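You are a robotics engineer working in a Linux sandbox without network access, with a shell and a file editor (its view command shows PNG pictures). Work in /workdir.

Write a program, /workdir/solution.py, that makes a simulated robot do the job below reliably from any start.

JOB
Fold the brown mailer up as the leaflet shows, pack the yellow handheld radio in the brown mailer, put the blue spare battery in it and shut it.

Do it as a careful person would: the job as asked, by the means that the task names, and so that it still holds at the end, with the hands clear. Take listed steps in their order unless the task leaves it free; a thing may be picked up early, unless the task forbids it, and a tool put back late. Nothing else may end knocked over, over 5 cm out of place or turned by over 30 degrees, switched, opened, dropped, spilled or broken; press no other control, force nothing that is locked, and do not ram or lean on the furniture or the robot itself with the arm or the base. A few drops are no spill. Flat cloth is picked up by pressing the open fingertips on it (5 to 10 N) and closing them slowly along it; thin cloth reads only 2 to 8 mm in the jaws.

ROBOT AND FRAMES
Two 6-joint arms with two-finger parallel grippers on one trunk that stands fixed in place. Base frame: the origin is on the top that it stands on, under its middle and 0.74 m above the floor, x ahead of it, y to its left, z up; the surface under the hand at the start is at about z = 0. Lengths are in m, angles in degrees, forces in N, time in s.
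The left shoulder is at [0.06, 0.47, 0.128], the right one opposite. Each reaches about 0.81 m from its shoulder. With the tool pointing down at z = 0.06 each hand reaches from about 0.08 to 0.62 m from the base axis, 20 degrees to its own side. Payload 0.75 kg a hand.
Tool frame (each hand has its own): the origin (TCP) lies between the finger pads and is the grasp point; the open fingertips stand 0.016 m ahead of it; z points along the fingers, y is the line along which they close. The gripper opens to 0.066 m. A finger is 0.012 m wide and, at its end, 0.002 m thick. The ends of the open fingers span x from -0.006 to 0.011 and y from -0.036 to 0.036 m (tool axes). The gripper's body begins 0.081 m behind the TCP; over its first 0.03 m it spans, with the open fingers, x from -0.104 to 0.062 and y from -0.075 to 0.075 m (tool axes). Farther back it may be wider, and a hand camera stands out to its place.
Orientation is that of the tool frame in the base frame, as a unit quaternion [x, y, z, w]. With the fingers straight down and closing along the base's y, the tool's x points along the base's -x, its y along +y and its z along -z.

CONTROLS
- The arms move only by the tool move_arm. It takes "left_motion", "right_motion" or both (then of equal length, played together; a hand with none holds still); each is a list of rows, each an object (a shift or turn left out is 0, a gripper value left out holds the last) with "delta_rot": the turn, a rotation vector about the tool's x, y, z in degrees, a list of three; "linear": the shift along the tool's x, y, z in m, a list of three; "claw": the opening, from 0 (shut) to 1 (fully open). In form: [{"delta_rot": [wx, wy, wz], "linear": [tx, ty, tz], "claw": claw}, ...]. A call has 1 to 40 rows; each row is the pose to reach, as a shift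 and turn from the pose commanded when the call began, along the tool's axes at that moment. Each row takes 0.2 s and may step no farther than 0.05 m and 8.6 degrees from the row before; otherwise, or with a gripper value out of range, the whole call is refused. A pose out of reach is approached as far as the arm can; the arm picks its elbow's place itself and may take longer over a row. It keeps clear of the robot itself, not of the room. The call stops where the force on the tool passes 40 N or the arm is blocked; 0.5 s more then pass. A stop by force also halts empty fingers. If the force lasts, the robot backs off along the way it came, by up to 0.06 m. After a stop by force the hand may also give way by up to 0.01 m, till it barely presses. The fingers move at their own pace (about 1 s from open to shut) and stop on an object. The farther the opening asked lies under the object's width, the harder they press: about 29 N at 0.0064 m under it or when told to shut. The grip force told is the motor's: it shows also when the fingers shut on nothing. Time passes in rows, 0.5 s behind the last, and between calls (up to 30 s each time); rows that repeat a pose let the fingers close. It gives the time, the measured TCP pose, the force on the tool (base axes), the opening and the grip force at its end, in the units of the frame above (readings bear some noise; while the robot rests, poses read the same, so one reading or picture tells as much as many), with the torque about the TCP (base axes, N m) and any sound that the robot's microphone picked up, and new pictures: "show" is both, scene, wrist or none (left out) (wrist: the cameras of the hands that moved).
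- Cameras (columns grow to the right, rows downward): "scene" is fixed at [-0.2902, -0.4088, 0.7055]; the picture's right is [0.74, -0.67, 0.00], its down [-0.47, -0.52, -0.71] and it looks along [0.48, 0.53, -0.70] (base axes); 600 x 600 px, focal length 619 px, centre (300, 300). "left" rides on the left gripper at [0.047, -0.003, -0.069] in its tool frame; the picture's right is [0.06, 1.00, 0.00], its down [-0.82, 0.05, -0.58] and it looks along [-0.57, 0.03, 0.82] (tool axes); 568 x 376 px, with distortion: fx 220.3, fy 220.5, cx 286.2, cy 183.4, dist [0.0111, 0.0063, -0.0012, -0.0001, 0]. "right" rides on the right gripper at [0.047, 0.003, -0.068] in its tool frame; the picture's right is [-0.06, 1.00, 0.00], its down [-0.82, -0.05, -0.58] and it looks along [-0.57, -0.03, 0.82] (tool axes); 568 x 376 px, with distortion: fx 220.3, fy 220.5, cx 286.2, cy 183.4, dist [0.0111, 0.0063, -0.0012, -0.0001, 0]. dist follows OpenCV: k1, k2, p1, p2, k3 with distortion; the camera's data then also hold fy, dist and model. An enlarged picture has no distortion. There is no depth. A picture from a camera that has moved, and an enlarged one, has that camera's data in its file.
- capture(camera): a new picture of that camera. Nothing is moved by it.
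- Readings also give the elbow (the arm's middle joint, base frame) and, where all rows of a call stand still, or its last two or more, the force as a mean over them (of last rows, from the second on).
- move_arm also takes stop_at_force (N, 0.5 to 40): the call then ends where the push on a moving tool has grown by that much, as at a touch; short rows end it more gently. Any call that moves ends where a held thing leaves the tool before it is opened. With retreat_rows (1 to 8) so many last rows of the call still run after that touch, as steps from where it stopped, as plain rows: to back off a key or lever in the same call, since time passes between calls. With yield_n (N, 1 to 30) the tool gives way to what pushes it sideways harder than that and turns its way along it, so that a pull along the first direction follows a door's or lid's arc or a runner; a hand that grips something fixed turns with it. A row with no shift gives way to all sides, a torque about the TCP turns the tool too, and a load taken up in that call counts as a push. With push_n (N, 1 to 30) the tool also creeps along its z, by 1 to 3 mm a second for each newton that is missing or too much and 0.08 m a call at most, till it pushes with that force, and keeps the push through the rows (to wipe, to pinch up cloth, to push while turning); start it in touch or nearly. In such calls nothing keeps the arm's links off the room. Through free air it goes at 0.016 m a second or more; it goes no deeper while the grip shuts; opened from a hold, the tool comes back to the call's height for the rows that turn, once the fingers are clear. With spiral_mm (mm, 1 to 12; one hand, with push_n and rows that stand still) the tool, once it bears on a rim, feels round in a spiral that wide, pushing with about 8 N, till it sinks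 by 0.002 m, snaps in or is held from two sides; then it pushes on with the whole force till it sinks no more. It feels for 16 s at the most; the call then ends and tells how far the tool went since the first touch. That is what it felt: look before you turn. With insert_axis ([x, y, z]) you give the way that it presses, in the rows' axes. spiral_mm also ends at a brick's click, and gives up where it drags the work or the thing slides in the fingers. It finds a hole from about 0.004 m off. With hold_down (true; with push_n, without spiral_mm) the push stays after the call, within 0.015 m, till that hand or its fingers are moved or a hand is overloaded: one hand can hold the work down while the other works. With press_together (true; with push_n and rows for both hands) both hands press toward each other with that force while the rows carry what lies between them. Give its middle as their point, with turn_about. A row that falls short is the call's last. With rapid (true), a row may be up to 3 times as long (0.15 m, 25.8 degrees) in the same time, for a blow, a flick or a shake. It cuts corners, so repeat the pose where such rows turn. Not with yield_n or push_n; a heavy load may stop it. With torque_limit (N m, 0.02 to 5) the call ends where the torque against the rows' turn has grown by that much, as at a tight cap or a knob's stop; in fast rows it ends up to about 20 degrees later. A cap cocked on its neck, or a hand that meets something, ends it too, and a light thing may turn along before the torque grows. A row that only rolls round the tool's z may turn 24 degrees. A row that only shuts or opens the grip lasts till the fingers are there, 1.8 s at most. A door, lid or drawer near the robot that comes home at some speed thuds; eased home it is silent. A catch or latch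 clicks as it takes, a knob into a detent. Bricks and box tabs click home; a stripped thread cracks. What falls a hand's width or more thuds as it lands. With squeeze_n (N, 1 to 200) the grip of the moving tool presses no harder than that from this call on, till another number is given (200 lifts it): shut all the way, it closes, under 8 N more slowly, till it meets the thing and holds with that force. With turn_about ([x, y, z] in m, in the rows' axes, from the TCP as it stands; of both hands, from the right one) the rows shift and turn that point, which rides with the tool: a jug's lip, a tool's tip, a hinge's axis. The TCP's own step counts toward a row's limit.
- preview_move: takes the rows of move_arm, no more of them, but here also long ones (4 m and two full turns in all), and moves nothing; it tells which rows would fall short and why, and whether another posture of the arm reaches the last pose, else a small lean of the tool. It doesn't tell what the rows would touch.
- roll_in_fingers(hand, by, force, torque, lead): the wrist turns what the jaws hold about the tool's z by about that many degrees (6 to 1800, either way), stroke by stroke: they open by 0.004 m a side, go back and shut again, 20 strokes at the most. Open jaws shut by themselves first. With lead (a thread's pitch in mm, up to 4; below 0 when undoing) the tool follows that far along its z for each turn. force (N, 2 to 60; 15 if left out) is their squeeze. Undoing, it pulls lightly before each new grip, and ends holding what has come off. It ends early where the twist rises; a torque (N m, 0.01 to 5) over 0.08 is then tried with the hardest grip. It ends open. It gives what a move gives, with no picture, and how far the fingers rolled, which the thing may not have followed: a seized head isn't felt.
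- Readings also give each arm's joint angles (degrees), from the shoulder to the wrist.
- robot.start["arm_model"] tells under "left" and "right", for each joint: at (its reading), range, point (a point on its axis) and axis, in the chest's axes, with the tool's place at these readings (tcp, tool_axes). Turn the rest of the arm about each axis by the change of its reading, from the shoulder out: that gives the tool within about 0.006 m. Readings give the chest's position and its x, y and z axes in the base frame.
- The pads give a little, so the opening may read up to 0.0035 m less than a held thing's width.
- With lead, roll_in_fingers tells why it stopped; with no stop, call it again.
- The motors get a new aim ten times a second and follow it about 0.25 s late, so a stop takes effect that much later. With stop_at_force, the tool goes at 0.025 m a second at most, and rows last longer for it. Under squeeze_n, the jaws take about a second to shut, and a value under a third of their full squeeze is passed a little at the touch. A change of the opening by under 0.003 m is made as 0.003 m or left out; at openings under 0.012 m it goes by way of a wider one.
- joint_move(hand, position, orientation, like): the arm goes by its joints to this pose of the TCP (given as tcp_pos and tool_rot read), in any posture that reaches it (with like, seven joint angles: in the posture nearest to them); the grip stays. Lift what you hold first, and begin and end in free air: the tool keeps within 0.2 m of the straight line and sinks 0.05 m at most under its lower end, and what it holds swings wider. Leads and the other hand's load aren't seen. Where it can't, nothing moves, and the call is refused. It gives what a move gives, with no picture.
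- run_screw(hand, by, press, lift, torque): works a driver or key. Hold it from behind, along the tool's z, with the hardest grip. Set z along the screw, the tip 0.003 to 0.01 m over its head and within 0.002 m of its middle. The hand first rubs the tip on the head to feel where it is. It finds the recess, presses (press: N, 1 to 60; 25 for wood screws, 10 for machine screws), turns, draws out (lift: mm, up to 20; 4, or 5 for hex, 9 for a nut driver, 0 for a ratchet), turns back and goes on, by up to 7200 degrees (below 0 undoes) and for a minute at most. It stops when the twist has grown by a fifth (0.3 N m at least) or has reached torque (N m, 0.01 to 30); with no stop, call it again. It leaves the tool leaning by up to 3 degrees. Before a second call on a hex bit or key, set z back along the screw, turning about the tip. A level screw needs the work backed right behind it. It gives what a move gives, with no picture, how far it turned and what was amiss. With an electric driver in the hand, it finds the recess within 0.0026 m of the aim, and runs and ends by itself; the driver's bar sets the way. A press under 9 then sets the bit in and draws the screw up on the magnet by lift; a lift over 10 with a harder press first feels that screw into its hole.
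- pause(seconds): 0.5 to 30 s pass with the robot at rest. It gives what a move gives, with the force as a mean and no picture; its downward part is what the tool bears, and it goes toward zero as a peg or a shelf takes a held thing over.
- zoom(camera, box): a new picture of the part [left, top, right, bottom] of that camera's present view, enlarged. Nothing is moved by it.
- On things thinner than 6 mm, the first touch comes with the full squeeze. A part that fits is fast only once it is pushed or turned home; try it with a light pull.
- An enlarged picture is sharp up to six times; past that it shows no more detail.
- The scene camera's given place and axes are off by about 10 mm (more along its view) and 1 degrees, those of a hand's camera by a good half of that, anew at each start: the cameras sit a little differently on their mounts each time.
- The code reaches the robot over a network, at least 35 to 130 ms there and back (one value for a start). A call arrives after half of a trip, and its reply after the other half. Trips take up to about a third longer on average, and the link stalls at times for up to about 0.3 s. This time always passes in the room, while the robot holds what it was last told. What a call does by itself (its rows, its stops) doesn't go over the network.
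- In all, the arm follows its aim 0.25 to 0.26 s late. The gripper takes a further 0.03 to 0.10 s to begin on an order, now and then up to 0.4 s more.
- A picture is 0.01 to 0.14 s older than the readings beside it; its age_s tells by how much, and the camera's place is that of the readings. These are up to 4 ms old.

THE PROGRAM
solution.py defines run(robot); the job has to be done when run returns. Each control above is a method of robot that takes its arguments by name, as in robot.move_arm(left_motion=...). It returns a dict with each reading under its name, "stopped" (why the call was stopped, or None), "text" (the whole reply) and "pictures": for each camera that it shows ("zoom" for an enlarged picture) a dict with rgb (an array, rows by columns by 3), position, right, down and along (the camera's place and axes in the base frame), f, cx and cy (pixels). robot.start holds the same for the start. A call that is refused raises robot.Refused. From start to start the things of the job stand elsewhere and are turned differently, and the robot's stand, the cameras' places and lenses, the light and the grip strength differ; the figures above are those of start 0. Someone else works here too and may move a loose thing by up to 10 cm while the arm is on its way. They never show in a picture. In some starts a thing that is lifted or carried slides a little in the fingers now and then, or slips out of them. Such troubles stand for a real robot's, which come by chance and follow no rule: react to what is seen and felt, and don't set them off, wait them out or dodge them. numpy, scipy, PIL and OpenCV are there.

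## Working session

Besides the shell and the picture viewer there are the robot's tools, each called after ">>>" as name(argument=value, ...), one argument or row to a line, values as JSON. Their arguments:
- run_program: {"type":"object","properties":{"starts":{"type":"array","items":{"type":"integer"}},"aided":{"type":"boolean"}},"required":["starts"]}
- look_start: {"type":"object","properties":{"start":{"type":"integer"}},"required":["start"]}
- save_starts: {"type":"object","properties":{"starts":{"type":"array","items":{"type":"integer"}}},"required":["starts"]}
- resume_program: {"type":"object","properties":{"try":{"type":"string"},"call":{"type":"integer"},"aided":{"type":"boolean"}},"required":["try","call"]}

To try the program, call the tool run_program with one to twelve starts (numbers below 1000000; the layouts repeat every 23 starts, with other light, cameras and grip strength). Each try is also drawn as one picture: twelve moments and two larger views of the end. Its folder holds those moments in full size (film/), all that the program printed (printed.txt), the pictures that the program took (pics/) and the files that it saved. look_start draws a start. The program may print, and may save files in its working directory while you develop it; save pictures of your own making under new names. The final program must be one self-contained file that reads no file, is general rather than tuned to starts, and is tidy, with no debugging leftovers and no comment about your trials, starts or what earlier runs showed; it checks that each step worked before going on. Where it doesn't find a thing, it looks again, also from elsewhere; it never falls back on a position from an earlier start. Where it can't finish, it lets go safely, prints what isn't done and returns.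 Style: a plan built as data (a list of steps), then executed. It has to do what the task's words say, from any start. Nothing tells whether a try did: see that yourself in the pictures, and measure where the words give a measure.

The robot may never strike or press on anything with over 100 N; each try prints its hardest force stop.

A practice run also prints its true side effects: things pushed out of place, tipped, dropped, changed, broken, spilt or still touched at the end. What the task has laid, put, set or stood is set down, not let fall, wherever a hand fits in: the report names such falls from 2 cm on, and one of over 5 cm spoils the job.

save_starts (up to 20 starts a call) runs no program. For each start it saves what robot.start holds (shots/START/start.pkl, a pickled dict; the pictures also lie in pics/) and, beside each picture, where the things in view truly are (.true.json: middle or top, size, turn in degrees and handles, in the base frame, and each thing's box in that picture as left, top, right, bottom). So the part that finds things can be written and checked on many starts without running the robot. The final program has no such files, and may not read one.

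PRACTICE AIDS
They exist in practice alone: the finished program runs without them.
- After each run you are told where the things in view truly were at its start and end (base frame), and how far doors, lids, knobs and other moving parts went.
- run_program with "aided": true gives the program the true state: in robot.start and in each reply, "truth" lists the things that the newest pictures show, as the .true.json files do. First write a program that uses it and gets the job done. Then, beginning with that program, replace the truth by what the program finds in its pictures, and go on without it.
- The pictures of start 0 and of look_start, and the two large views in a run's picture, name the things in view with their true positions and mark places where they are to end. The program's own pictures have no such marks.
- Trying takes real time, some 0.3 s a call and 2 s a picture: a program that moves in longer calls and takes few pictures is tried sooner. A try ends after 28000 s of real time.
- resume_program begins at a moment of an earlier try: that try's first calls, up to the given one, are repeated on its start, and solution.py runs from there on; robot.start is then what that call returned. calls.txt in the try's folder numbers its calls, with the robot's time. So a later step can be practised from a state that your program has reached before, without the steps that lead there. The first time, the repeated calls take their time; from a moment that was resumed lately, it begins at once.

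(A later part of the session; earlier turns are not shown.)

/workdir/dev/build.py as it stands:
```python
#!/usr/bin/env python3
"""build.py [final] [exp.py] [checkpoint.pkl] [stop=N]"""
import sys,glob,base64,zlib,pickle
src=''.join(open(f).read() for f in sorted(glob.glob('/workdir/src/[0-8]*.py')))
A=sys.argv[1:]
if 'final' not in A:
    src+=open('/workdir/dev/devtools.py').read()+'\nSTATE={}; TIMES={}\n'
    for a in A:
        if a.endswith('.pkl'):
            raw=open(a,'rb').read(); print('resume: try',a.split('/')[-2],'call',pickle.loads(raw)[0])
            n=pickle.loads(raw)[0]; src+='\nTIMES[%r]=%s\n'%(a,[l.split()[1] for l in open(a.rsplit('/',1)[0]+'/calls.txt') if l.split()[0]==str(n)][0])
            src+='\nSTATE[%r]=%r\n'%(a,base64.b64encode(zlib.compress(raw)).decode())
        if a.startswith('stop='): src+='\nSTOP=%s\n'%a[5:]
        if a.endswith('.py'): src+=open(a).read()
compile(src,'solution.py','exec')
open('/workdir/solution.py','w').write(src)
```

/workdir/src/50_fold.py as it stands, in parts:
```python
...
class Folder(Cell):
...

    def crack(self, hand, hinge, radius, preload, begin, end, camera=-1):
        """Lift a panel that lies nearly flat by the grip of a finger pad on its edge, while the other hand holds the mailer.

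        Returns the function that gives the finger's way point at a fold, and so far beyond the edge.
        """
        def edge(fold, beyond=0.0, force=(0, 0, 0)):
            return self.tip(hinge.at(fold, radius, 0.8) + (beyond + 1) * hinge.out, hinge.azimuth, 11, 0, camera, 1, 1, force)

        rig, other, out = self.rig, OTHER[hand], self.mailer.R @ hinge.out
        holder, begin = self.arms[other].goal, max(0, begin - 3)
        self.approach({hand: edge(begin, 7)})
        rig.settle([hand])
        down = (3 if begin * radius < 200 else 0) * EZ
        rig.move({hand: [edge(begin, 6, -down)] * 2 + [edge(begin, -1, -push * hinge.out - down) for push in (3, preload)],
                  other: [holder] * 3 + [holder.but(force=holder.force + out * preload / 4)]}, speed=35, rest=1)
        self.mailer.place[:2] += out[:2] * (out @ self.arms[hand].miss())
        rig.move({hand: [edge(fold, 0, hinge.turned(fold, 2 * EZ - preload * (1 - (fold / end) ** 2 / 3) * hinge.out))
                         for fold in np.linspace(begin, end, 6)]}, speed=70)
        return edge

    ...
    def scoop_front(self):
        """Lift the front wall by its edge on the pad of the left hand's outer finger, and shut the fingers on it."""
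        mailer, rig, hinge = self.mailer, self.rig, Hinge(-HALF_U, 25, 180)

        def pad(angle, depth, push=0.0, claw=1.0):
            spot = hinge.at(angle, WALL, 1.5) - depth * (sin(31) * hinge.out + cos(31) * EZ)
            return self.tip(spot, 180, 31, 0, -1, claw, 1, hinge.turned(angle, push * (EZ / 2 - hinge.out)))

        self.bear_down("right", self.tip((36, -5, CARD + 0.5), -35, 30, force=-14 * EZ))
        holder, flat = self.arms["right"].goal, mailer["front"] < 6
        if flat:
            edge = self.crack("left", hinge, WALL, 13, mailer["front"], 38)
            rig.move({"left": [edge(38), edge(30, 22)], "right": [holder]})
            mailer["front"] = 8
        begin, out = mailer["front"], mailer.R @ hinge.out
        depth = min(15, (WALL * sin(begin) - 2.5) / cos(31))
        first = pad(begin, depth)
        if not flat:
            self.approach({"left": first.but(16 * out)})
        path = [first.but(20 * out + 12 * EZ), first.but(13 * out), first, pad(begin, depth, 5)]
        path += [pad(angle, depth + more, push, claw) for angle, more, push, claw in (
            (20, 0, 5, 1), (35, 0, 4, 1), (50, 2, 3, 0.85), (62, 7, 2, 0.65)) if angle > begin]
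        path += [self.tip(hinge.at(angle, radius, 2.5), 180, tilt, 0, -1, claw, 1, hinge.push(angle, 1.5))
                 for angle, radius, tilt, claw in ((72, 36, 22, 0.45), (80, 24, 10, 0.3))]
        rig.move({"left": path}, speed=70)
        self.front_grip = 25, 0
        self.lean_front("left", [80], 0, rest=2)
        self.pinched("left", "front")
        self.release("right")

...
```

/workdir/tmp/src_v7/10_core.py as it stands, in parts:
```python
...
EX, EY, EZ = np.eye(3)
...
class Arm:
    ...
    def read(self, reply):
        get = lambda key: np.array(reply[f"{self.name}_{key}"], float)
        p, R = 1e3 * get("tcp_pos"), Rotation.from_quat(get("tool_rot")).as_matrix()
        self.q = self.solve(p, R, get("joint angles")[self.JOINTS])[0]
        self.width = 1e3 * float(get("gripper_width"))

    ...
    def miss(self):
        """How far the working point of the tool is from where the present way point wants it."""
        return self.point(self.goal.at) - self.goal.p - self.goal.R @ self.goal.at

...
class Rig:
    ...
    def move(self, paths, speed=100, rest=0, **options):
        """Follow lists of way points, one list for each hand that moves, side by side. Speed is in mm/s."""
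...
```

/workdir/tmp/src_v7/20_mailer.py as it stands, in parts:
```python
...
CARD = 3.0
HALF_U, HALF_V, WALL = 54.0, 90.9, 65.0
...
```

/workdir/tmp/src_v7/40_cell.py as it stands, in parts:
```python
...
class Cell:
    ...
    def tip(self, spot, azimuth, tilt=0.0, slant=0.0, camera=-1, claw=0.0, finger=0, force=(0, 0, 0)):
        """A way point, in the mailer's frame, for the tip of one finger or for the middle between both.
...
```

```bash
cd /workdir && for d in runs/06[0-9]_start* runs/07[0-9]_start*; do [ -f $d/log.txt ] && grep -h -A1 "crack<scoop_front.* r\[" $d/log.txt | paste - - - | sed "s/^/${d##*/} /" | sed 's/crack<scoop_front//g; s/w66//g; s/mai\[[^]]*\]//g' | cut -c1-190; done | head -60
```

```text
060_start12 47  l[-120,23,2]e[-1,1,1]F[-16,0,16] r[38,-4,6]e[2,1,0]F[5,-1,14]w0 > 	48  l[-92,27,37]e[15,5,-4]F[0,0,-2] >  front=3	--
060_start12 71  l[-118,22,2]e[1,0,1]F[-15,3,13] r[37,-2,6]e[1,3,0]F[5,5,14]w0 > 	72  l[-107,26,31]e[0,4,-9]F[-10,-3,-10] > back=2  front=26 Rfe=-6	
060_start13 74  l[-119,21,2]e[-1,-1,2]F[-16,4,8] r[36,-2,5]e[0,3,0]F[6,7,14]w0 > 	75  l[-94,24,40]e[12,2,0]F[-1,1,-2] >  front=5	
060_start15 72  l[-119,24,0]e[0,2,-1]F[-15,1,5] r[39,-4,4]e[3,1,0]F[6,-4,16]w0 > 	73  l[-94,26,39]e[13,4,-2]F[1,1,-2] >  front=8	
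060_start16 47  l[-120,25,-1]e[-1,3,-1]F[-16,2,11] r[38,-3,5]e[2,2,0]F[5,1,14]w0 > 	48  l[-92,28,36]e[14,6,-5]F[-1,0,-3] >  front=6	--
060_start16 70  l[-116,25,1]e[3,3,-3]F[-12,1,3] r[39,-4,5]e[3,1,0]F[6,0,15]w0 > 	71  l[-106,27,32]e[1,5,-8]F[-9,0,-9] >  front=32 Rfe=-6	
060_start17 44  l[-121,22,1]e[-2,0,1]F[-20,9,14] r[37,-4,5]e[1,1,0]F[4,-3,14]w0 > 	45  l[-106,25,38]e[1,3,-3]F[-11,2,-1] >  front=32	
060_start19 48  l[-118,26,0]e[1,4,0]F[-13,4,2] r[41,-3,5]e[5,2,0]F[5,-2,13]w0 > 	49  l[-102,27,40]e[5,5,-1]F[-1,-2,-3] > front=8	
060_start20 48  l[-116,26,1]e[3,4,1]F[-14,1,3] r[44,-3,4]e[8,2,0]F[7,2,16]w0 > 	49  l[-91,26,40]e[16,4,-1]F[0,0,-3] > 	--
060_start20 73  l[-120,23,0]e[-1,1,-1]F[-16,2,9] r[38,-4,4]e[2,1,0]F[5,-5,16]w0 > 	74  l[-98,24,37]e[8,2,-4]F[0,0,-3] >  front=9	
060_start22 48  l[-120,24,1]e[-1,2,0]F[-18,2,10] r[38,-4,5]e[2,1,0]F[5,2,15]w0 > 	49  l[-104,27,38]e[3,5,-3]F[-7,1,-3] >  front=34 Rfe=-3	
060_start23 46  l[-118,24,1]e[0,2,1]F[-18,6,12] r[37,-4,4]e[1,1,0]F[5,-2,16]w0 > 	47  l[-99,26,40]e[8,4,0]F[0,0,-2] >  front=10	
060_start4 48  l[-127,20,4]e[-8,-2,4]F[-18,6,20] r[36,-4,5]e[0,1,0]F[5,3,16]w0 > 	49  l[-106,24,36]e[0,2,-5]F[-8,0,-4] > back=3  front=20	
060_start5 47  l[-119,24,1]e[0,2,0]F[-16,6,10] r[38,-3,4]e[2,2,0]F[5,-3,15]w0 > 	48  l[-94,26,38]e[13,4,-2]F[0,1,-3] >  front=7	
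060_start6 48  l[-120,22,1]e[-1,0,1]F[-16,5,9] r[38,-3,3]e[2,2,0]F[4,-3,14]w0 > 	49  l[-94,24,41]e[13,2,0]F[0,0,-3] >  front=8	
061_start1 44  l[-116,26,1]e[3,1,0]F[-15,4,1] r[38,-5,5]e[2,0,0]F[6,-5,15]w0 > 	45  l[-97,28,40]e[10,3,-1]F[0,0,-2] >  front=10	
061_start10 44  l[-120,25,1]e[-1,0,1]F[-19,8,12] r[39,-5,5]e[3,0,0]F[6,2,15]w0 > 	45  l[-95,28,40]e[12,3,-1]F[1,0,-3] >  front=8	
061_start13 44  l[-119,24,1]e[0,-1,1]F[-18,6,13] r[38,-2,5]e[2,3,0]F[5,3,14]w0 > 	45  l[-104,29,37]e[2,4,-4]F[-8,0,-3] >  front=30	
061_start15 44  l[-119,26,0]e[0,1,-1]F[-16,6,7] r[38,-3,4]e[2,2,0]F[5,2,15]w0 > 	45  l[-96,29,39]e[11,4,-2]F[0,0,-2] >  front=6	
061_start2 42  l[-117,27,-1]e[2,2,-1]F[-14,3,5] r[38,-5,5]e[2,0,0]F[5,-5,15]w0 > 	43  l[-94,29,40]e[12,4,-1]F[0,0,-3] >  front=6	
061_start20 44  l[-120,25,0]e[-1,0,0]F[-18,7,6] r[40,-4,5]e[4,1,0]F[7,3,17]w0 > 	45  l[-106,29,40]e[1,4,-1]F[-10,1,-2] > back=2  front=30	
061_start22 44  l[-119,28,0]e[0,3,0]F[-17,5,6] r[37,-4,5]e[1,1,0]F[5,-3,17]w0 > 	45  l[-97,29,42]e[10,4,1]F[0,1,-3] >  front=8	
061_start5 43  l[-119,27,1]e[0,2,0]F[-18,7,9] r[38,-5,4]e[2,0,0]F[6,-7,16]w0 > 	44  l[-96,30,40]e[10,5,-1]F[-1,0,-1] >  front=7	
061_start6 42  l[-120,25,2]e[-1,0,1]F[-18,5,8] r[39,-5,3]e[3,0,0]F[5,-2,16]w0 > 	43  l[-98,28,39]e[9,3,-1]F[0,0,-3] >  front=7	
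061_start7 43  l[-121,26,1]e[-2,1,0]F[-17,6,4] r[40,-4,5]e[4,1,0]F[6,1,16]w0 > 	44  l[-107,29,38]e[0,4,-3]F[-9,1,-3] > back=2  front=29 Rfe=-2	
061_start8 44  l[-118,26,1]e[1,1,0]F[-16,5,6] r[39,-3,5]e[3,2,0]F[5,0,15]w0 > 	45  l[-107,30,36]e[0,5,-5]F[-9,2,-4] > back=2  front=26 Rfe=-5	
061_start9 44  l[-120,27,1]e[-1,2,1]F[-17,8,14] r[39,-4,4]e[3,1,0]F[5,-4,13]w0 > 	45  l[-109,29,37]e[-3,4,-4]F[-9,1,-3] > back=3  front=25	
062_start5 42  l[-118,26,1]e[1,1,0]F[-16,6,6] r[39,-5,4]e[3,0,0]F[5,-1,18]w0 > 	43  l[-97,29,40]e[10,4,-1]F[-1,0,-2] >  front=5	
063_start5 42  l[-119,26,1]e[0,1,0]F[-16,3,4] r[38,-5,5]e[2,0,0]F[6,-6,16]w0 > 	43  l[-97,29,40]e[10,4,-1]F[0,0,-3] >  front=6	
064_start13 44  l[-119,25,2]e[0,0,1]F[-20,9,19] r[37,-3,4]e[1,2,0]F[5,3,15]w0 > 	45  l[-96,30,38]e[10,5,-3]F[0,0,-3] >  front=7	
064_start15 43  l[-118,26,0]e[1,1,-1]F[-17,6,9] r[39,-3,4]e[3,2,0]F[6,-4,15]w0 > 	44  l[-106,29,36]e[0,4,-5]F[-2,0,-3] >  front=19	
064_start2 42  l[-119,26,-1]e[0,1,-1]F[-15,3,2] r[38,-4,4]e[2,1,0]F[5,-5,17]w0 > 	43  l[-95,29,40]e[12,4,-1]F[0,0,-3] >  front=7	
064_start5 42  l[-119,26,1]e[0,1,0]F[-16,5,7] r[38,-5,5]e[2,0,0]F[6,-2,16]w0 > 	43  l[-97,30,40]e[10,5,-1]F[0,1,-3] >  front=5	
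064_start6 42  l[-121,25,1]e[-2,0,1]F[-18,5,8] r[38,-4,4]e[2,1,0]F[6,-3,16]w0 > 	43  l[-94,29,40]e[12,4,-1]F[0,1,-3] >  front=8	
064_start8 44  l[-119,25,1]e[0,0,0]F[-16,5,5] r[38,-3,5]e[2,2,0]F[4,1,14]w0 > 	45  l[-106,29,36]e[1,4,-5]F[-9,1,-3] > back=2  front=28 Rfe=-4	
071_start102 44  l[-118,25,2]e[1,0,1]F[-14,4,3] r[36,-4,5]e[0,1,0]F[5,-4,15]w0 > 	45  l[-98,26,40]e[9,1,-1]F[0,1,-2] >  front=7	
071_start46 43  l[-120,27,2]e[-1,2,1]F[-18,9,20] r[37,-4,4]e[1,1,0]F[5,0,16]w0 > 	44  l[-108,29,36]e[-1,4,-4]F[-9,1,-2] >  front=28	
071_start47 43  l[-120,26,0]e[-1,1,-1]F[-17,5,4] r[39,-4,6]e[3,1,0]F[6,0,16]w0 > 	44  l[-96,28,40]e[11,3,-1]F[0,0,-2] >  front=8	
071_start49 42  l[-120,25,2]e[-1,0,2]F[-19,8,16] r[37,-4,4]e[1,1,0]F[5,-3,14]w0 > 	43  l[-105,30,37]e[2,5,-4]F[-9,2,-3] >  front=32	
071_start50 44  l[-122,24,4]e[-3,-1,3]F[-19,9,16] r[38,-5,5]e[2,0,0]F[7,-4,16]w0 > 	45  l[-96,29,40]e[10,4,-1]F[-1,0,-3] >  front=6	
071_start53 43  l[-121,26,0]e[-2,1,0]F[-18,9,18] r[37,-4,5]e[1,1,0]F[4,-7,16]w0 > 	44  l[-95,29,37]e[12,4,-4]F[-1,-1,-2] >  front=5	
072_start57 44  l[-118,28,2]e[1,3,1]F[-13,3,-1] r[36,-4,4]e[0,1,0]F[6,-3,16]w0 > 	45  l[-99,30,44]e[8,5,3]F[-1,-1,-2] > 	--
072_start57 69  l[-120,27,1]e[-1,2,0]F[-17,7,12] r[37,-4,5]e[1,1,0]F[4,-1,14]w0 > 	70  l[-109,30,37]e[-2,5,-4]F[-9,0,-4] > back=4  front=22	
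072_start60 44  l[-119,26,1]e[0,1,0]F[-15,7,10] r[38,-4,4]e[2,1,0]F[3,-2,14]w0 > 	45  l[-108,30,37]e[-1,5,-4]F[-10,2,-4] > back=2  front=27	
072_start64 44  l[-119,28,0]e[0,3,0]F[-18,6,8] r[40,-4,4]e[4,1,0]F[6,-6,16]w0 > 	45  l[-102,31,36]e[5,6,-5]F[-1,-1,-2] >  front=6	
072_start66 43  l[-117,31,1]e[2,6,0]F[-16,5,5] r[41,-6,4]e[5,-1,0]F[7,-4,16]w0 > 	44  l[-96,33,39]e[10,8,-2]F[-1,0,-3] >  front=7	
072_start67 42  l[-119,26,0]e[0,1,0]F[-18,7,9] r[37,-4,2]e[1,1,0]F[5,-4,16]w0 > 	43  l[-94,30,39]e[12,5,-2]F[-1,0,-3] >  front=5	
072_start68 43  l[-117,27,1]e[2,2,0]F[-16,6,5] r[39,-4,5]e[3,1,0]F[5,-1,14]w0 > 	44  l[-93,29,39]e[14,4,-2]F[0,0,-3] >  front=6	
075_start48 44  l[-116,26,1]e[3,1,0]F[-11,4,0] r[39,-4,4]e[3,1,0]F[5,-1,15]w0 > 	45  l[-96,26,43]e[10,1,2]F[0,-1,-2] > 	--
075_start48 68  l[-117,25,-1]e[2,0,-1]F[-14,5,1] r[41,-4,4]e[5,1,0]F[6,-1,15]w0 > 	69  l[-94,26,40]e[12,1,-1]F[-1,0,-3] >  front=8	
075_start51 44  l[-118,26,1]e[1,1,0]F[-17,7,8] r[39,-4,5]e[3,1,0]F[6,-5,16]w0 > 	45  l[-99,30,41]e[8,5,0]F[1,0,-2] >  front=9	
075_start52 43  l[-120,26,2]e[-1,1,1]F[-18,8,17] r[37,-4,4]e[1,1,0]F[6,-2,16]w0 > 	44  l[-97,29,38]e[9,4,-2]F[0,0,-2] >  front=8	
075_start54 44  l[-119,27,0]e[0,2,0]F[-15,2,5] r[39,-3,5]e[3,2,0]F[6,-2,14]w0 > 	45  l[-94,30,38]e[13,5,-2]F[-1,-1,-3] >  front=4	--
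075_start54 67  l[-116,28,1]e[3,3,-2]F[-13,5,1] r[38,-3,5]e[2,2,0]F[5,-1,14]w0 > 	68  l[-108,30,34]e[-2,5,-7]F[-8,-2,-10] > back=2  front=30 Rfe=-8	
075_start58 44  l[-118,24,2]e[1,-1,2]F[-14,3,5] r[37,-2,4]e[1,3,0]F[5,2,14]w0 > 	45  l[-96,27,43]e[11,2,2]F[-1,0,-2] >  front=2	--
075_start58 68  l[-119,26,2]e[0,1,2]F[-16,5,10] r[38,-4,4]e[2,1,0]F[5,-4,17]w0 > 	69  l[-105,30,39]e[2,5,-2]F[-7,-1,-4] >  front=34 Rfe=-3	
075_start59 42  l[-121,26,1]e[-2,1,1]F[-18,5,8] r[38,-3,5]e[2,2,0]F[6,-1,14]w0 > 	43  l[-106,29,37]e[0,4,-3]F[-8,1,-3] >  front=33	
```

```bash
cd /workdir && for d in runs/07[1-9]_start*; do [ -f $d/log.txt ] && grep -h -A1 "crack<lift_side.* l\[.* r\[\|crack<lift_side.* r\[.* l\[" $d/log.txt | grep -v '^--' | paste - - | sed "s/^/${d##*/} /" | sed 's/crack<lift_side//g; s/w66//g; s/mai\[[^]]*\]//g' | cut -c1-190; done | head -60
```

```text
071_start102 187  r[2,-224,2]e[2,1,2]F[0,-13,0] l[-3,41,4]e[-3,-1,0]F[-1,4,18]w0 > 	188  r[1,-204,52]e[1,-2,-1]F[1,-9,4] > Rinner=34 Rtop=16
071_start102 242  l[-2,223,5]e[-2,-2,4]F[-1,14,0] r[0,-89,30]e[0,-3,-5]F[2,-2,6]w8 > 	243  l[-1,201,56]e[-1,-1,2]F[-1,7,0] >  Linner=16 Louter=2 Ltop=31
071_start46 185  r[0,-226,2]e[0,-1,1]F[0,-21,5] l[-1,43,4]e[-1,1,0]F[0,6,17]w0 > 	186  r[-1,-200,53]e[-1,2,0]F[0,-8,1] > Rinner=35 Router=2 Rtop=17
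071_start46 240  l[2,221,3]e[2,-4,2]F[0,11,0] r[0,-93,33]e[-1,-3,-2]F[1,-3,5]w8 > 	241  l[2,202,54]e[2,0,0]F[1,7,0] >  Linner=19 Ltop=29
071_start47 184  r[0,-225,2]e[0,0,1]F[0,-18,3] l[0,43,4]e[0,1,0]F[0,7,17]w0 > 	185  r[0,-203,52]e[0,-1,-1]F[1,-10,2] > Rinner=35 Rtop=16
071_start47 239  l[1,221,3]e[1,-4,3]F[1,11,0] r[1,-94,32]e[1,-6,-3]F[2,-4,6]w8 > 	240  l[1,200,55]e[1,-2,2]F[0,7,1] > Linner=30 Louter=2 Ltop=20
071_start49 185  r[0,-225,1]e[0,-1,1]F[0,-15,2] l[1,42,5]e[1,0,0]F[2,4,16]w0 > 	186  r[0,-202,53]e[0,0,0]F[0,-9,2] > Rinner=31 Rtop=21
071_start49 239  l[-1,222,2]e[-1,-3,2]F[0,13,-1] r[-4,-91,31]e[-1,-4,-4]F[1,-4,5]w8 > 	240  l[-1,201,53]e[-1,-1,-1]F[1,8,0] >  Linner=30 Ltop=20
071_start50 185  r[0,-224,1]e[0,0,0]F[0,-18,3] l[-3,44,5]e[-3,2,0]F[1,5,15]w0 > 	186  r[0,-202,53]e[0,0,-1]F[-1,-8,2] > Rinner=36 Rtop=15
071_start50 240  l[1,222,3]e[1,-3,2]F[-1,11,0] r[2,-91,31]e[1,-4,-4]F[3,-2,6]w8 > 	241  l[1,199,54]e[1,-3,0]F[1,6,-1] >  Linner=19 Louter=11 Ltop=19
071_start53 187  r[-1,-224,1]e[-1,1,1]F[-1,-14,2] l[-1,44,4]e[-1,2,0]F[1,4,16]w0 > 	188  r[-1,-203,52]e[-1,-1,-1]F[-1,-10,3] > Rinner=32 Rtop=19
071_start53 242  l[-4,221,3]e[-4,-4,3]F[-1,14,-1] r[-1,-90,32]e[0,-5,-3]F[0,-5,6]w8 > 	243  l[-4,199,55]e[-4,-2,1]F[1,5,1] >  Linner=18 Louter=10 Ltop=20
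072_start57 213  r[1,-225,1]e[1,0,1]F[-1,-15,0] l[0,42,4]e[0,0,0]F[2,3,13]w0 > 	214  r[1,-204,52]e[1,-2,-2]F[-1,-9,2] > Rinner=19 Rtop=28
072_start60 186  r[-1,-226,1]e[-1,-2,0]F[0,-19,3] l[0,41,4]e[0,-1,0]F[1,4,16]w0 > 	187  r[-1,-203,52]e[-1,-1,-2]F[0,-10,2] > Rinner=24 Rtop=26
072_start60 240  l[-1,222,2]e[-1,-3,1]F[-1,12,0] r[-4,-91,34]e[1,-1,-1]F[4,0,8]w9 > 	241  l[-1,200,53]e[-1,-2,-1]F[-1,7,1] >  Linner=33 Ltop=18
072_start64 188  r[0,-225,1]e[0,0,0]F[-1,-15,2] l[2,42,4]e[2,0,0]F[1,6,17]w0 > 	189  r[1,-202,52]e[1,-1,-2]F[0,-10,2] > Rinner=29 Rtop=22
072_start64 242  l[-2,222,2]e[-2,-3,1]F[-1,14,-1] r[-1,-90,35]e[0,-2,0]F[3,-1,9]w8 > 	243  l[-2,199,52]e[-2,-3,-2]F[-1,7,0] > Linner=19 Louter=11 Ltop=18
072_start66 186  r[0,-225,2]e[0,0,1]F[0,-11,0] l[0,42,4]e[0,0,0]F[2,4,14]w0 > 	187  r[-1,-203,54]e[-1,-1,0]F[-1,-9,0] > Rinner=18 Rtop=30
072_start67 184  r[3,-223,2]e[3,2,2]F[-1,-15,1] l[0,42,4]e[0,0,0]F[1,5,15]w0 > 	185  r[1,-199,54]e[1,3,0]F[0,-5,0] > 
072_start67 216  r[0,-224,1]e[0,1,0]F[0,-15,0] l[0,43,4]e[0,1,0]F[2,4,18]w0 > 	217  r[0,-200,53]e[0,2,0]F[-1,-9,2] > Rinner=39 Rtop=14
072_start67 269  l[-1,222,2]e[-1,-3,1]F[0,12,0] r[-1,-90,31]e[0,-6,-4]F[0,-6,5]w8 > 	270  l[-1,201,53]e[-1,0,-1]F[-1,8,2] >  Linner=25 Ltop=24
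072_start68 185  r[0,-224,1]e[0,1,0]F[1,-16,0] l[0,43,4]e[0,1,0]F[2,5,15]w0 > 	186  r[0,-202,52]e[0,0,-2]F[1,-8,1] > Rinner=21 Router=8 Rtop=20
072_start68 238  l[0,220,3]e[0,-5,2]F[0,12,1] r[-1,-91,31]e[1,-5,-4]F[2,-4,4]w9 > 	239  l[0,201,53]e[0,-1,-1]F[0,7,1] >  Linner=20 Ltop=28
073_start57 213  r[3,-224,2]e[3,0,1]F[0,-13,0] l[0,42,4]e[0,0,0]F[1,4,13]w0 > 	214  r[2,-205,51]e[2,-3,-2]F[0,-9,2] > Rinner=21 Rtop=27
074_start66 186  r[-2,-224,2]e[-2,1,1]F[0,-13,0] l[0,43,4]e[0,1,0]F[1,5,13]w0 > 	187  r[-2,-203,54]e[-2,-2,0]F[1,-9,1] > Rinner=18 Rtop=29
075_start48 210  r[1,-225,1]e[1,0,0]F[1,-14,2] l[-2,42,3]e[-2,0,0]F[-1,6,17]w0 > 	211  r[1,-202,51]e[1,0,-3]F[0,-9,0] > Rinner=26 Router=4 Rtop=21
075_start48 263  l[0,223,2]e[0,-2,2]F[0,14,0] r[-2,-92,30]e[1,-6,-5]F[2,-4,6]w8 > 	264  l[-1,201,56]e[-1,-1,2]F[0,7,2] > Linner=17 Louter=3 Ltop=31
075_start51 188  r[1,-227,2]e[1,-2,1]F[-1,-20,6] l[-1,42,4]e[-1,0,0]F[0,5,16]w0 > 	189  r[1,-200,53]e[1,1,-1]F[1,-8,2] >  Rinner=37 Rtop=16
075_start51 243  l[-2,220,5]e[-2,-5,4]F[0,12,1] r[-3,-94,33]e[0,-3,-2]F[1,-2,8]w8 > 	244  l[0,200,57]e[0,-2,3]F[-1,8,0] >  Linner=17 Louter=3 Ltop=29
075_start52 185  r[1,-225,1]e[1,-1,1]F[0,-15,0] l[-1,43,4]e[-1,1,0]F[-1,5,17]w0 > 	186  r[0,-200,55]e[0,2,1]F[1,-8,1] > Rinner=34 Rtop=19
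075_start52 240  l[1,222,2]e[1,-3,2]F[-1,12,0] r[3,-93,31]e[1,-5,-4]F[0,-6,6]w8 > 	241  l[2,201,53]e[2,-1,-1]F[2,8,1] >  Linner=21 Ltop=28
075_start54 207  r[0,-227,1]e[0,-2,1]F[0,-20,5] l[-1,43,4]e[-1,1,0]F[-1,5,22]w0 > 	208  r[0,-201,51]e[0,1,-3]F[0,-8,0] > Rinner=20 Router=10 Rtop=18
075_start54 260  l[-2,222,1]e[-2,-3,1]F[0,13,0] r[-4,-92,29]e[0,-6,-6]F[1,-4,4]w8 > 	261  l[-1,201,53]e[-1,-1,-1]F[-1,7,2] >  Linner=19 Louter=9 Ltop=21
075_start58 211  r[-1,-224,0]e[-1,1,0]F[0,-20,2] l[0,44,5]e[0,2,0]F[1,5,16]w0 > 	212  r[0,-199,54]e[0,3,0]F[0,-10,3] > Rinner=42 Rtop=13
075_start58 266  l[0,220,3]e[0,-5,2]F[-1,12,0] r[-5,-92,31]e[0,-5,-4]F[2,-2,6]w9 > 	267  l[0,201,55]e[0,-1,1]F[1,6,0] > Linner=20 Louter=9 Ltop=20
075_start59 184  r[1,-225,1]e[1,0,0]F[0,-16,2] l[1,43,3]e[1,1,0]F[0,5,16]w0 > 	185  r[0,-202,51]e[0,0,-3]F[1,-8,1] > Rinner=34 Rtop=18
075_start59 239  l[-1,222,3]e[-1,-2,3]F[0,12,0] r[-2,-91,32]e[1,-3,-3]F[3,0,8]w8 > 	240  l[-1,202,55]e[-1,0,1]F[-1,8,1] > Linner=18 Louter=2 Ltop=29
```

```bash
cd /workdir && python3 - <<'E'
p='src/50_fold.py'; s=open(p).read()
s=s.replace('self.tip((36, -5, CARD + 0.5), -35, 30, force=-14 * EZ))','self.tip((36, -5, CARD + 0.5), -35, 30, force=-19 * EZ))')
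s=s.replace('self.crack("left", hinge, WALL, 13, mailer["front"], 38)','self.crack("left", hinge, WALL, 18, mailer["front"], 38)')
open(p,'w').write(s)
E
python3 dev/build.py runs/075_start48/ck_2.pkl runs/075_start54/ck_2.pkl runs/075_start58/ck_2.pkl stop=3; for s in 48 54 58; do grep "^37 " runs/075_start$s/calls.txt; done
```

```text
resume: try 075_start48 call 37
resume: try 075_start54 call 37
resume: try 075_start58 call 37
37 61.6 s capture
37 60.9 s capture
37 62.1 s capture
```

>>> resume_program(
  try="075_start48",
  call=37,
  aided=true,
)

```text
start 48: the program ran to its end; ended at 183 s after 87 calls; force stops 2, the hardest at 40 N; side effects: none; picture: runs/076_start48/film.png
truly, at the start (base frame, m): brown mailer middle [0.159, 0.119, 0.002], turned -57.0 degrees; yellow handheld radio middle [0.16, -0.244, 0.021], turned -79.0 degrees; brown mailer inside top [0.162, 0.121, 0.003], turned -57.0 degrees; blue spare battery middle [0.06, -0.254, 0.019], turned -86.0 degrees; brown mailer right back ear middle [0.291, 0.071, 0.002], turned to 0.0 degrees (shut 90.0, open 0.0); brown mailer right outer wall middle [0.226, 0.015, 0.002], turned to -0.0 degrees (shut 90.0, open 0.0); brown mailer right wall top middle [0.245, -0.015, 0.002], turned to 0.0 degrees (shut 90.0, open 0.0); brown mailer right inner wall middle [0.265, -0.045, 0.002], turned to 0.0 degrees (shut 90.0, open 0.0); brown mailer right lid wing middle [0.359, 0.125, 0.002], turned to 0.0 degrees (shut 90.0, open 0.0); brown mailer back wall middle [0.231, 0.166, 0.002], turned to -0.0 degrees (shut 90.0, open 0.0); brown mailer right front ear middle [0.148, -0.021, 0.002], turned to -0.0 degrees (shut 90.0, open 0.0); brown mailer lid middle [0.303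, 0.212, 0.002], turned to -0.0 degrees (shut 90.0, open 0.0); brown mailer front wall middle [0.086, 0.072, 0.002], turned to 0.0 degrees (shut 90.0, open 0.0); mailer leaflet middle [0.562, 0.004, 0.133], turned -104.0 degrees; brown mailer tuck flap middle [0.371, 0.256, 0.002], turned to -0.0 degrees (shut 90.0, open 0.0); brown mailer left back ear middle [0.17, 0.258, 0.002], turned to 0.0 degrees (shut 90.0, open 0.0)
truly, at the end (base frame, m): brown mailer middle [0.177, 0.146, 0.002], turned -114.0 degrees; yellow handheld radio middle [0.16, -0.244, 0.021], turned -79.0 degrees; brown mailer inside top [0.181, 0.144, 0.003], turned -114.0 degrees; blue spare battery middle [0.06, -0.254, 0.019], turned -86.0 degrees; brown mailer left front ear middle [0.167, 0.272, 0.032], turned to -8.7 degrees (shut 90.0, open 0.0); brown mailer right back ear middle [0.21, 0.01, 0.002], turned to 0.5 degrees (shut 90.0, open 0.0); brown mailer left wall top middle [0.242, 0.292, 0.002], turned to 0.1 degrees (shut 90.0, open 0.0); brown mailer left outer wall middle [0.227, 0.259, 0.002], turned to -0.0 degrees (shut 90.0, open 0.0); brown mailer left inner wall middle [0.256, 0.324, 0.002], turned to -0.1 degrees (shut 90.0, open 0.0); brown mailer right lid wing middle [0.292, -0.018, 0.002], turned to 0.4 degrees (shut 90.0, open 0.0); brown mailer right outer wall middle [0.127, 0.033, 0.002], turned to 0.0 degrees (shut 90.0, open 0.0); brown mailer right wall top middle [0.113, 0.0, 0.002], turned to 0.1 degrees (shut 90.0, open 0.0); brown mailer front wall middle [0.125, 0.169, 0.034], turned to 84.9 degrees (shut 90.0, open 0.0); brown mailer right inner wall middle [0.099, -0.032, 0.002], turned to 0.0 degrees (shut 90.0, open 0.0); brown mailer right front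 ear middle [0.077, 0.069, 0.032], turned to -8.7 degrees (shut 90.0, open 0.0); brown mailer left back ear middle [0.3, 0.213, 0.002], turned to 0.5 degrees (shut 90.0, open 0.0)
truly, parts that move: brown mailer right back ear turns from 90 (shut) to 0 (open) degrees: 0 at the start, -0.1 to 0.5 on the way, 0.5 at the end; brown mailer right outer wall turns from 90 (shut) to 0 (open) degrees: -0 at the start, -0 to 0.8 on the way, 0 at the end; brown mailer right wall top turns from 90 (shut) to 0 (open) degrees: 0 at the start, 0 to 0.1 on the way, 0.1 at the end; brown mailer right inner wall turns from 90 (shut) to 0 (open) degrees: 0 at the start, 0 to 0 on the way, 0 at the end; brown mailer right lid wing turns from 90 (shut) to 0 (open) degrees: 0 at the start, 0 to 0.4 on the way, 0.4 at the end; brown mailer back wall turns from 90 (shut) to 0 (open) degrees: -0 at the start, -0 to 0.1 on the way, -0 at the end; brown mailer right front ear turns from 90 (shut) to 0 (open) degrees: -0 at the start, -24 to 0.5 on the way, -8.7 at the end; brown mailer lid turns from 90 (shut) to 0 (open) degrees: -0 at the start, -0.2 to 0.1 on the way, 0 at the end
Trouble with the step 'raise the front wall': the left hand did not get the front; its fingers stand 0 mm apart.
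Trouble with the step 'raise the front wall': a move was stopped: stopped in row 7 (right hand): the force on the tool passed its limit at 40 N (the readings are from after the stop); the commanded pose is now the measured one.
Trouble with the step 'raise the front wall': a move was stopped: stopped in row 7 (right hand): the force on the tool passed its limit at 40 N (the readings are from after the stop); the commanded pose is now the measured one.
LEFT 20
```

>>> resume_program(
  try="075_start54",
  call=37,
  aided=true,
)

```text
start 54: the program ran to its end; ended at 130 s after 43 calls; force stops 0; side effects: none; picture: runs/077_start54/film.png
truly, at the start (base frame, m): brown mailer middle [0.142, 0.056, 0.002], turned -75.0 degrees; yellow handheld radio middle [0.213, -0.263, 0.021], turned -81.0 degrees; brown mailer inside top [0.146, 0.058, 0.003], turned -75.0 degrees; blue spare battery middle [0.112, -0.27, 0.019], turned -88.0 degrees; duster middle [0.352, 0.551, 0.018], its own corners [[0.282, 0.526, 0.001], [0.23, 0.578, 0.007], [0.5, 0.556, 0.001], [0.378, 0.436, 0.001]], 28% lying open; black job board middle [0.157, -0.265, 0.012], turned -84.0 degrees; brown mailer left lid wing middle [0.28, 0.202, 0.002], turned to 0.0 degrees (shut 90.0, open 0.0); brown mailer right inner wall middle [0.193, -0.131, 0.002], turned to 0.0 degrees (shut 90.0, open 0.0); brown mailer right wall top middle [0.184, -0.097, 0.002], turned to 0.0 degrees (shut 90.0, open 0.0); brown mailer tuck flap middle [0.385, 0.123, 0.002], turned to -0.0 degrees (shut 90.0, open 0.0); brown mailer left back ear middle [0.194, 0.186, 0.002], turned to 0.0 degrees (shut 90.0, open 0.0)
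truly, at the end (base frame, m): brown mailer middle [0.172, 0.131, 0.002], turned -115.0 degrees; yellow handheld radio middle [0.213, -0.263, 0.021], turned -81.0 degrees; brown mailer inside top [0.176, 0.129, 0.003], turned -115.0 degrees; blue spare battery middle [0.112, -0.27, 0.019], turned -88.0 degrees; brown mailer left front ear middle [0.163, 0.257, 0.032], turned to -11.7 degrees (shut 90.0, open 0.0); brown mailer left wall top middle [0.239, 0.275, 0.002], turned to 0.1 degrees (shut 90.0, open 0.0); brown mailer right back ear middle [0.203, -0.006, 0.002], turned to 0.5 degrees (shut 90.0, open 0.0); brown mailer left outer wall middle [0.224, 0.243, 0.002], turned to -0.0 degrees (shut 90.0, open 0.0); brown mailer left inner wall middle [0.254, 0.307, 0.002], turned to -0.1 degrees (shut 90.0, open 0.0); brown mailer right lid wing middle [0.284, -0.035, 0.002], turned to 0.4 degrees (shut 90.0, open 0.0); brown mailer right outer wall middle [0.12, 0.019, 0.002], turned to 0.0 degrees (shut 90.0, open 0.0); brown mailer front wall middle [0.121, 0.154, 0.034], turned to 86.5 degrees (shut 90.0, open 0.0); brown mailer right wall top middle [0.105, -0.014, 0.002], turned to 0.0 degrees (shut 90.0, open 0.0); brown mailer left back ear middle [0.296, 0.196, 0.002], turned to 0.4 degrees (shut 90.0, open 0.0); brown mailer right inner wall middle [0.091, -0.046, 0.002], turned to 0.0 degrees (shut 90.0, open 0.0); brown mailer right front ear middle [0.07, 0.056, 0.032], turned to -11.7 degrees (shut 90.0, open 0.0)
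truly, parts that move: brown mailer left lid wing turns from 90 (shut) to 0 (open) degrees: 0 at the start, 0 to 0.1 on the way, 0.1 at the end; brown mailer right inner wall turns from 90 (shut) to 0 (open) degrees: 0 at the start, 0 to 0 on the way, 0 at the end; brown mailer right wall top turns from 90 (shut) to 0 (open) degrees: 0 at the start, 0 to 0.1 on the way, 0 at the end; brown mailer tuck flap turns from 90 (shut) to 0 (open) degrees: -0 at the start, -0 to 0.2 on the way, 0.2 at the end; brown mailer left back ear turns from 90 (shut) to 0 (open) degrees: 0 at the start, 0 to 0.5 on the way, 0.4 at the end; brown mailer left inner wall turns from 90 (shut) to 0 (open) degrees: 0 at the start, -0.1 to 0 on the way, -0.1 at the end; brown mailer left wall top turns from 90 (shut) to 0 (open) degrees: 0 at the start, -0.2 to 0.1 on the way, 0.1 at the end; brown mailer left outer wall turns from 90 (shut) to 0 (open) degrees: -0 at the start, -0 to 0.5 on the way, -0 at the end
Trouble with the step 'raise the front wall': the left hand did not get the front; its fingers stand 18 mm apart.
LEFT 20
```

>>> resume_program(
  try="075_start58",
  call=37,
  aided=true,
)

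```text
start 58: the program ran to its end; ended at 184 s after 88 calls; force stops 3, the hardest at 40 N; side effects: none; picture: runs/078_start58/film.png
truly, at the start (base frame, m): brown mailer middle [0.141, 0.109, 0.002], turned -93.0 degrees; yellow handheld radio middle [0.17, -0.261, 0.021], turned -79.0 degrees; brown mailer inside top [0.145, 0.109, 0.003], turned -93.0 degrees; blue spare battery middle [0.07, -0.271, 0.019], turned -86.0 degrees; brown mailer right lid wing middle [0.307, -0.003, 0.002], turned to 0.0 degrees (shut 90.0, open 0.0); brown mailer tuck flap middle [0.394, 0.096, 0.002], turned to -0.0 degrees (shut 90.0, open 0.0); brown mailer lid middle [0.313, 0.1, 0.002], turned to -0.0 degrees (shut 90.0, open 0.0); brown mailer right back ear middle [0.221, -0.007, 0.002], turned to 0.0 degrees (shut 90.0, open 0.0); brown mailer back wall middle [0.228, 0.105, 0.002], turned to -0.0 degrees (shut 90.0, open 0.0); brown mailer left lid wing middle [0.318, 0.204, 0.002], turned to 0.0 degrees (shut 90.0, open 0.0); mailer leaflet middle [0.545, 0.18, 0.133], turned -89.0 degrees; brown mailer right outer wall middle [0.135, -0.014, 0.002], turned to -0.0 degrees (shut 90.0, open 0.0); brown mailer left back ear middle [0.232, 0.216, 0.002], turned to 0.0 degrees (shut 90.0, open 0.0); brown mailer right wall top middle [0.133, -0.05, 0.002], turned to 0.0 degrees (shut 90.0, open 0.0); brown mailer right inner wall middle [0.132, -0.086, 0.002], turned to 0.0 degrees (shut 90.0, open 0.0); black job board middle [0.114, -0.265, 0.012], turned -82.0 degrees
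truly, at the end (base frame, m): brown mailer middle [0.172, 0.132, 0.002], turned -116.0 degrees; yellow handheld radio middle [0.17, -0.261, 0.021], turned -79.0 degrees; brown mailer inside top [0.175, 0.13, 0.003], turned -116.0 degrees; blue spare battery middle [0.07, -0.271, 0.019], turned -86.0 degrees; brown mailer left front ear middle [0.166, 0.258, 0.032], turned to -12.3 degrees (shut 90.0, open 0.0); brown mailer right back ear middle [0.198, -0.005, 0.002], turned to 0.6 degrees (shut 90.0, open 0.0); brown mailer left wall top middle [0.243, 0.275, 0.002], turned to 0.1 degrees (shut 90.0, open 0.0); brown mailer left outer wall middle [0.227, 0.243, 0.002], turned to -0.0 degrees (shut 90.0, open 0.0); brown mailer left inner wall middle [0.258, 0.306, 0.002], turned to -0.1 degrees (shut 90.0, open 0.0); brown mailer right lid wing middle [0.279, -0.037, 0.002], turned to 0.4 degrees (shut 90.0, open 0.0); brown mailer right outer wall middle [0.117, 0.022, 0.002], turned to 0.0 degrees (shut 90.0, open 0.0); brown mailer front wall middle [0.122, 0.157, 0.034], turned to 86.6 degrees (shut 90.0, open 0.0); brown mailer right wall top middle [0.101, -0.011, 0.002], turned to 0.1 degrees (shut 90.0, open 0.0); brown mailer left back ear middle [0.297, 0.194, 0.002], turned to 0.4 degrees (shut 90.0, open 0.0); brown mailer right inner wall middle [0.085, -0.042, 0.002], turned to 0.0 degrees (shut 90.0, open 0.0); brown mailer back wall middle [0.249, 0.094, 0.002], turned to -0.0 degrees (shut 90.0, open 0.0)
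truly, parts that move: brown mailer right lid wing turns from 90 (shut) to 0 (open) degrees: 0 at the start, 0 to 0.4 on the way, 0.4 at the end; brown mailer tuck flap turns from 90 (shut) to 0 (open) degrees: -0 at the start, -0 to 0.2 on the way, 0.2 at the end; brown mailer lid turns from 90 (shut) to 0 (open) degrees: -0 at the start, -0.2 to 0.1 on the way, 0 at the end; brown mailer right back ear turns from 90 (shut) to 0 (open) degrees: 0 at the start, -0.1 to 0.6 on the way, 0.6 at the end; brown mailer back wall turns from 90 (shut) to 0 (open) degrees: -0 at the start, -0 to 0.1 on the way, -0 at the end; brown mailer left lid wing turns from 90 (shut) to 0 (open) degrees: 0 at the start, -0.1 to 0.3 on the way, 0.3 at the end; brown mailer right outer wall turns from 90 (shut) to 0 (open) degrees: -0 at the start, -0 to 0.4 on the way, 0 at the end; brown mailer left back ear turns from 90 (shut) to 0 (open) degrees: 0 at the start, 0 to 0.5 on the way, 0.4 at the end
Trouble with the step 'raise the front wall': a move was stopped: stopped in row 3 (right hand): the force on the tool passed its limit at 40 N (the readings are from after the stop); the commanded pose is now the measured one.
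Trouble with the step 'raise the front wall': a move was stopped: stopped in row 4 (right hand): the force on the tool passed its limit at 40 N (the readings are from after the stop); the commanded pose is now the measured one.
Trouble with the step 'raise the front wall': a move was stopped: stopped in row 4 (right hand): the force on the tool passed its limit at 40 N (the readings are from after the stop); the commanded pose is now the measured one.
LEFT 20
```

```bash
cd /workdir && for d in runs/07[678]_start*; do echo "--- $d"; grep "restored\|crack<\|scoop\|^##\|== end" $d/log.txt | grep -v bear_down | cut -c1-200; done
```

```text
--- runs/076_start48
restored runs/075_start48/ck_2.pkl
44 crack<scoop_front l[-113,24,2]e[6,-1,1]F[-15,3,3]w66 r[40,-4,4]e[4,1,0]F[7,-2,20]w0 > mai[143,147,2,-19,0]
45 crack<scoop_front l[-93,27,42]e[14,2,1]F[-1,-1,-3]w66 > 
46 scoop_front<raise_front l[-135,22,38]e[-1,-3,5]F[1,-3,0]w66 r[34,-4,4]e[4,1,0]F[2,2,20]w0 > 
47 scoop_front<raise_front l[-58,23,28]e[3,-2,3]F[-2,3,0]w19 > 
48 lean_front<scoop_front l[-59,22,27]e[-1,-3,2]F[1,-3,-1]w0 > 
## Trouble with the step 'raise the front wall': the left hand did not get the front; its fingers stand 0 mm apart.
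69 crack<scoop_front l[-117,27,-1]e[2,2,-1]F[0,1,0]w66 r[39,-3,6]e[3,2,1]F[1,4,0]w0 > mai[150,144,2,-19,0]
## Trouble with the step 'raise the front wall': a move was stopped: stopped in row 7 (right hand): the force on the tool passed its limit at 40 N (the readings are from after the stop); the commanded
88 crack<scoop_front l[-116,28,0]e[3,3,-1]F[1,1,0]w66 r[41,-3,7]e[5,2,2]F[0,4,0]w0 > mai[158,140,2,-21,0]
## Trouble with the step 'raise the front wall': a move was stopped: stopped in row 7 (right hand): the force on the tool passed its limit at 40 N (the readings are from after the stop); the commanded
108 crack<scoop_front l[-112,31,0]e[7,6,-1]F[-19,6,1]w66 r[42,-5,4]e[6,0,0]F[8,-3,20]w0 > mai[168,138,2,-22,0]
109 crack<scoop_front l[-90,34,41]e[17,9,1]F[-1,0,-2]w66 > mai[172,137,2,-23,0] front=8
110 scoop_front<raise_front l[-131,26,36]e[2,1,3]F[2,-3,-1]w66 r[37,-4,4]e[8,1,0]F[3,-9,21]w0 > 
111 scoop_front<raise_front l[-61,27,27]e[0,2,2]F[-5,3,0]w20 > front=73
112 lean_front<scoop_front l[-54,27,27]e[4,2,2]F[5,-5,1]w2 > front=78
113 release<scoop_front r[64,-29,78]e[0,1,-1]F[0,7,-1]w0 > mai[172,139,2,-22,0]
== end call 124 t 182.8 bat[60,-254,19,-86,0] mai[177,146,2,-24,0] front=85 Lfe=-9 Rfe=-9 rad[160,-244,21,-79,0]
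## LEFT 20
--- runs/077_start54
restored runs/075_start54/ck_2.pkl
44 crack<scoop_front l[-119,26,0]e[0,1,0]F[-21,4,6]w66 r[39,-3,5]e[3,2,0]F[9,3,20]w0 > 
45 crack<scoop_front l[-89,32,38]e[18,7,-3]F[-1,0,-3]w66 > mai[148,130,2,-17,0] front=8
46 scoop_front<raise_front l[-133,25,34]e[1,0,1]F[0,-2,1]w66 r[41,-4,5]e[5,1,0]F[0,-4,19]w0 > 
47 scoop_front<raise_front l[-79,25,21]e[-18,0,-3]F[-17,8,1]w22 > mai[162,128,2,-22,0] front=37 Rfe=-5
48 lean_front<scoop_front l[-68,26,24]e[-10,1,-1]F[-8,1,6]w18 > front=40
## Trouble with the step 'raise the front wall': the left hand did not get the front; its fingers stand 18 mm apart.
66 approach<scoop_front~ l[-132,26,19]e[-1,1,1]F[0,-1,2]w66 > 
67 scoop_front<raise_front l[-62,25,25]e[-2,0,1]F[-5,3,-1]w20 > mai[170,127,2,-24,0] front=71
68 lean_front<scoop_front l[-55,25,26]e[3,0,1]F[4,-2,1]w2 > front=78
69 release<scoop_front r[72,-30,79]e[1,0,1]F[0,6,0]w0 > 
== end call 80 t 129.9 bat[112,-270,19,-88,0] mai[172,131,2,-25,0] front=86 Lfe=-12 Rfe=-12 rad[213,-263,21,-81,0]
## LEFT 20
--- runs/078_start58
restored runs/075_start58/ck_2.pkl
43 crack<scoop_front l[-118,25,2]e[1,0,2]F[-21,5,7]w66 r[37,-3,5]e[1,2,0]F[8,-8,22]w0 > 
44 crack<scoop_front l[-115,25,5]e[-8,0,-36]F[-1,1,2]w66 > mai[150,136,2,-22,0]
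## Trouble with the step 'raise the front wall': a move was stopped: stopped in row 3 (right hand): the force on the tool passed its limit at 40 N (the readings are from after the stop); the commanded
65 crack<scoop_front l[-119,27,2]e[0,2,1]F[-22,7,12]w66 r[37,-5,4]e[1,0,0]F[6,-8,22]w0 > 
66 crack<scoop_front l[-115,26,6]e[-8,1,-35]F[2,-1,1]w66 > mai[157,133,2,-23,0]
## Trouble with the step 'raise the front wall': a move was stopped: stopped in row 4 (right hand): the force on the tool passed its limit at 40 N (the readings are from after the stop); the commanded
87 crack<scoop_front l[-119,26,2]e[0,1,1]F[-24,8,8]w66 r[38,-3,4]e[2,2,0]F[9,-2,23]w0 > 
88 crack<scoop_front l[-114,26,7]e[-7,1,-34]F[1,0,2]w66 > mai[163,130,2,-24,0]
## Trouble with the step 'raise the front wall': a move was stopped: stopped in row 4 (right hand): the force on the tool passed its limit at 40 N (the readings are from after the stop); the commanded
109 crack<scoop_front l[-118,26,2]e[1,1,1]F[-22,7,7]w66 r[37,-4,4]e[1,1,0]F[8,-6,20]w0 > 
110 crack<scoop_front l[-103,31,37]e[4,6,-4]F[-10,1,-2]w66 > mai[170,127,2,-26,0] front=33
111 scoop_front<raise_front l[-132,24,34]e[1,-1,1]F[2,-3,0]w66 r[39,-4,4]e[4,1,0]F[4,-3,22]w0 > front=10
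112 scoop_front<raise_front l[-61,24,26]e[0,-1,1]F[-5,4,0]w20 > front=71
113 lean_front<scoop_front l[-54,24,27]e[4,-1,2]F[6,-6,0]w2 > front=76
114 release<scoop_front r[70,-28,76]e[0,2,-1]F[-1,7,0]w0 > 
== end call 125 t 183.2 bat[70,-271,19,-86,0] mai[172,132,2,-26,0] front=87 Lfe=-12 Rbe=1 Rfe=-12 rad[170,-261,21,-79,0]
## LEFT 20
```

```bash
cd /workdir && python3 - <<'E'
p='src/50_fold.py'; s=open(p).read()
s=s.replace('-35, 30, force=-19 * EZ))','-35, 30, force=-14 * EZ))')
old=s[s.index('        holder, flat = self.arms["right"].goal'):s.index('        depth = min(15,')]
new='''        holder, flat, out = self.arms["right"].goal, mailer["front"] < 6, mailer.R @ hinge.out
        for weight in (4, 6, 6) if flat else ():
            edge = self.crack("left", hinge, WALL, 13, 0, 38, weight=weight)
            slipped = out @ self.arms["left"].miss() < -5
            rig.move({"left": [edge(38), edge(30, 22)], "right": [holder]})
            if not slipped:
                break
        begin = 9 if flat else mailer["front"]
'''
s=s.replace(old,new)
s=s.replace('def crack(self, hand, hinge, radius, preload, begin, end, camera=-1):','def crack(self, hand, hinge, radius, preload, begin, end, camera=-1, weight=3):')
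s=s.replace('down = (3 if begin * radius < 200 else 0) * EZ','down = (weight if begin * radius < 200 else 0) * EZ')
open(p,'w').write(s)
E
sed -n '/def scoop_front/,/def raise_front/p' src/50_fold.py
python3 dev/build.py runs/075_start48/ck_2.pkl runs/075_start54/ck_2.pkl runs/075_start58/ck_2.pkl stop=3
```

```text
    def scoop_front(self):
        """Lift the front wall by its edge on the pad of the left hand's outer finger, and shut the fingers on it."""
        mailer, rig, hinge = self.mailer, self.rig, Hinge(-HALF_U, 25, 180)

        def pad(angle, depth, push=0.0, claw=1.0):
            spot = hinge.at(angle, WALL, 1.5) - depth * (sin(31) * hinge.out + cos(31) * EZ)
            return self.tip(spot, 180, 31, 0, -1, claw, 1, hinge.turned(angle, push * (EZ / 2 - hinge.out)))

        self.bear_down("right", self.tip((36, -5, CARD + 0.5), -35, 30, force=-14 * EZ))
        holder, flat, out = self.arms["right"].goal, mailer["front"] < 6, mailer.R @ hinge.out
        for weight in (4, 6, 6) if flat else ():
            edge = self.crack("left", hinge, WALL, 13, 0, 38, weight=weight)
            slipped = out @ self.arms["left"].miss() < -5
            rig.move({"left": [edge(38), edge(30, 22)], "right": [holder]})
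            if not slipped:
                break
        begin = 9 if flat else mailer["front"]
        depth = min(15, (WALL * sin(begin) - 2.5) / cos(31))
        first = pad(begin, depth)
        if not flat:
            self.approach({"left": first.but(16 * out)})
        path = [first.but(20 * out + 12 * EZ), first.but(13 * out), first, pad(begin, depth, 5)]
        path += [pad(angle, depth + more, push, claw) for angle, more, push, claw in (
            (20, 0, 5, 1), (35, 0, 4, 1), (50, 2, 3, 0.85), (62, 7, 2, 0.65)) if angle > begin]
        path += [self.tip(hinge.at(angle, radius, 2.5), 180, tilt, 0, -1, claw, 1, hinge.push(angle, 1.5))
                 for angle, radius, tilt, claw in ((72, 36, 22, 0.45), (80, 24, 10, 0.3))]
        rig.move({"left": path}, speed=70)
        self.front_grip = 25, 0
        self.lean_front("left", [80], 0, rest=2)
        self.pinched("left", "front")
        self.release("right")

    def raise_front(self):
resume: try 075_start48 call 37
resume: try 075_start54 call 37
resume: try 075_start58 call 37
```

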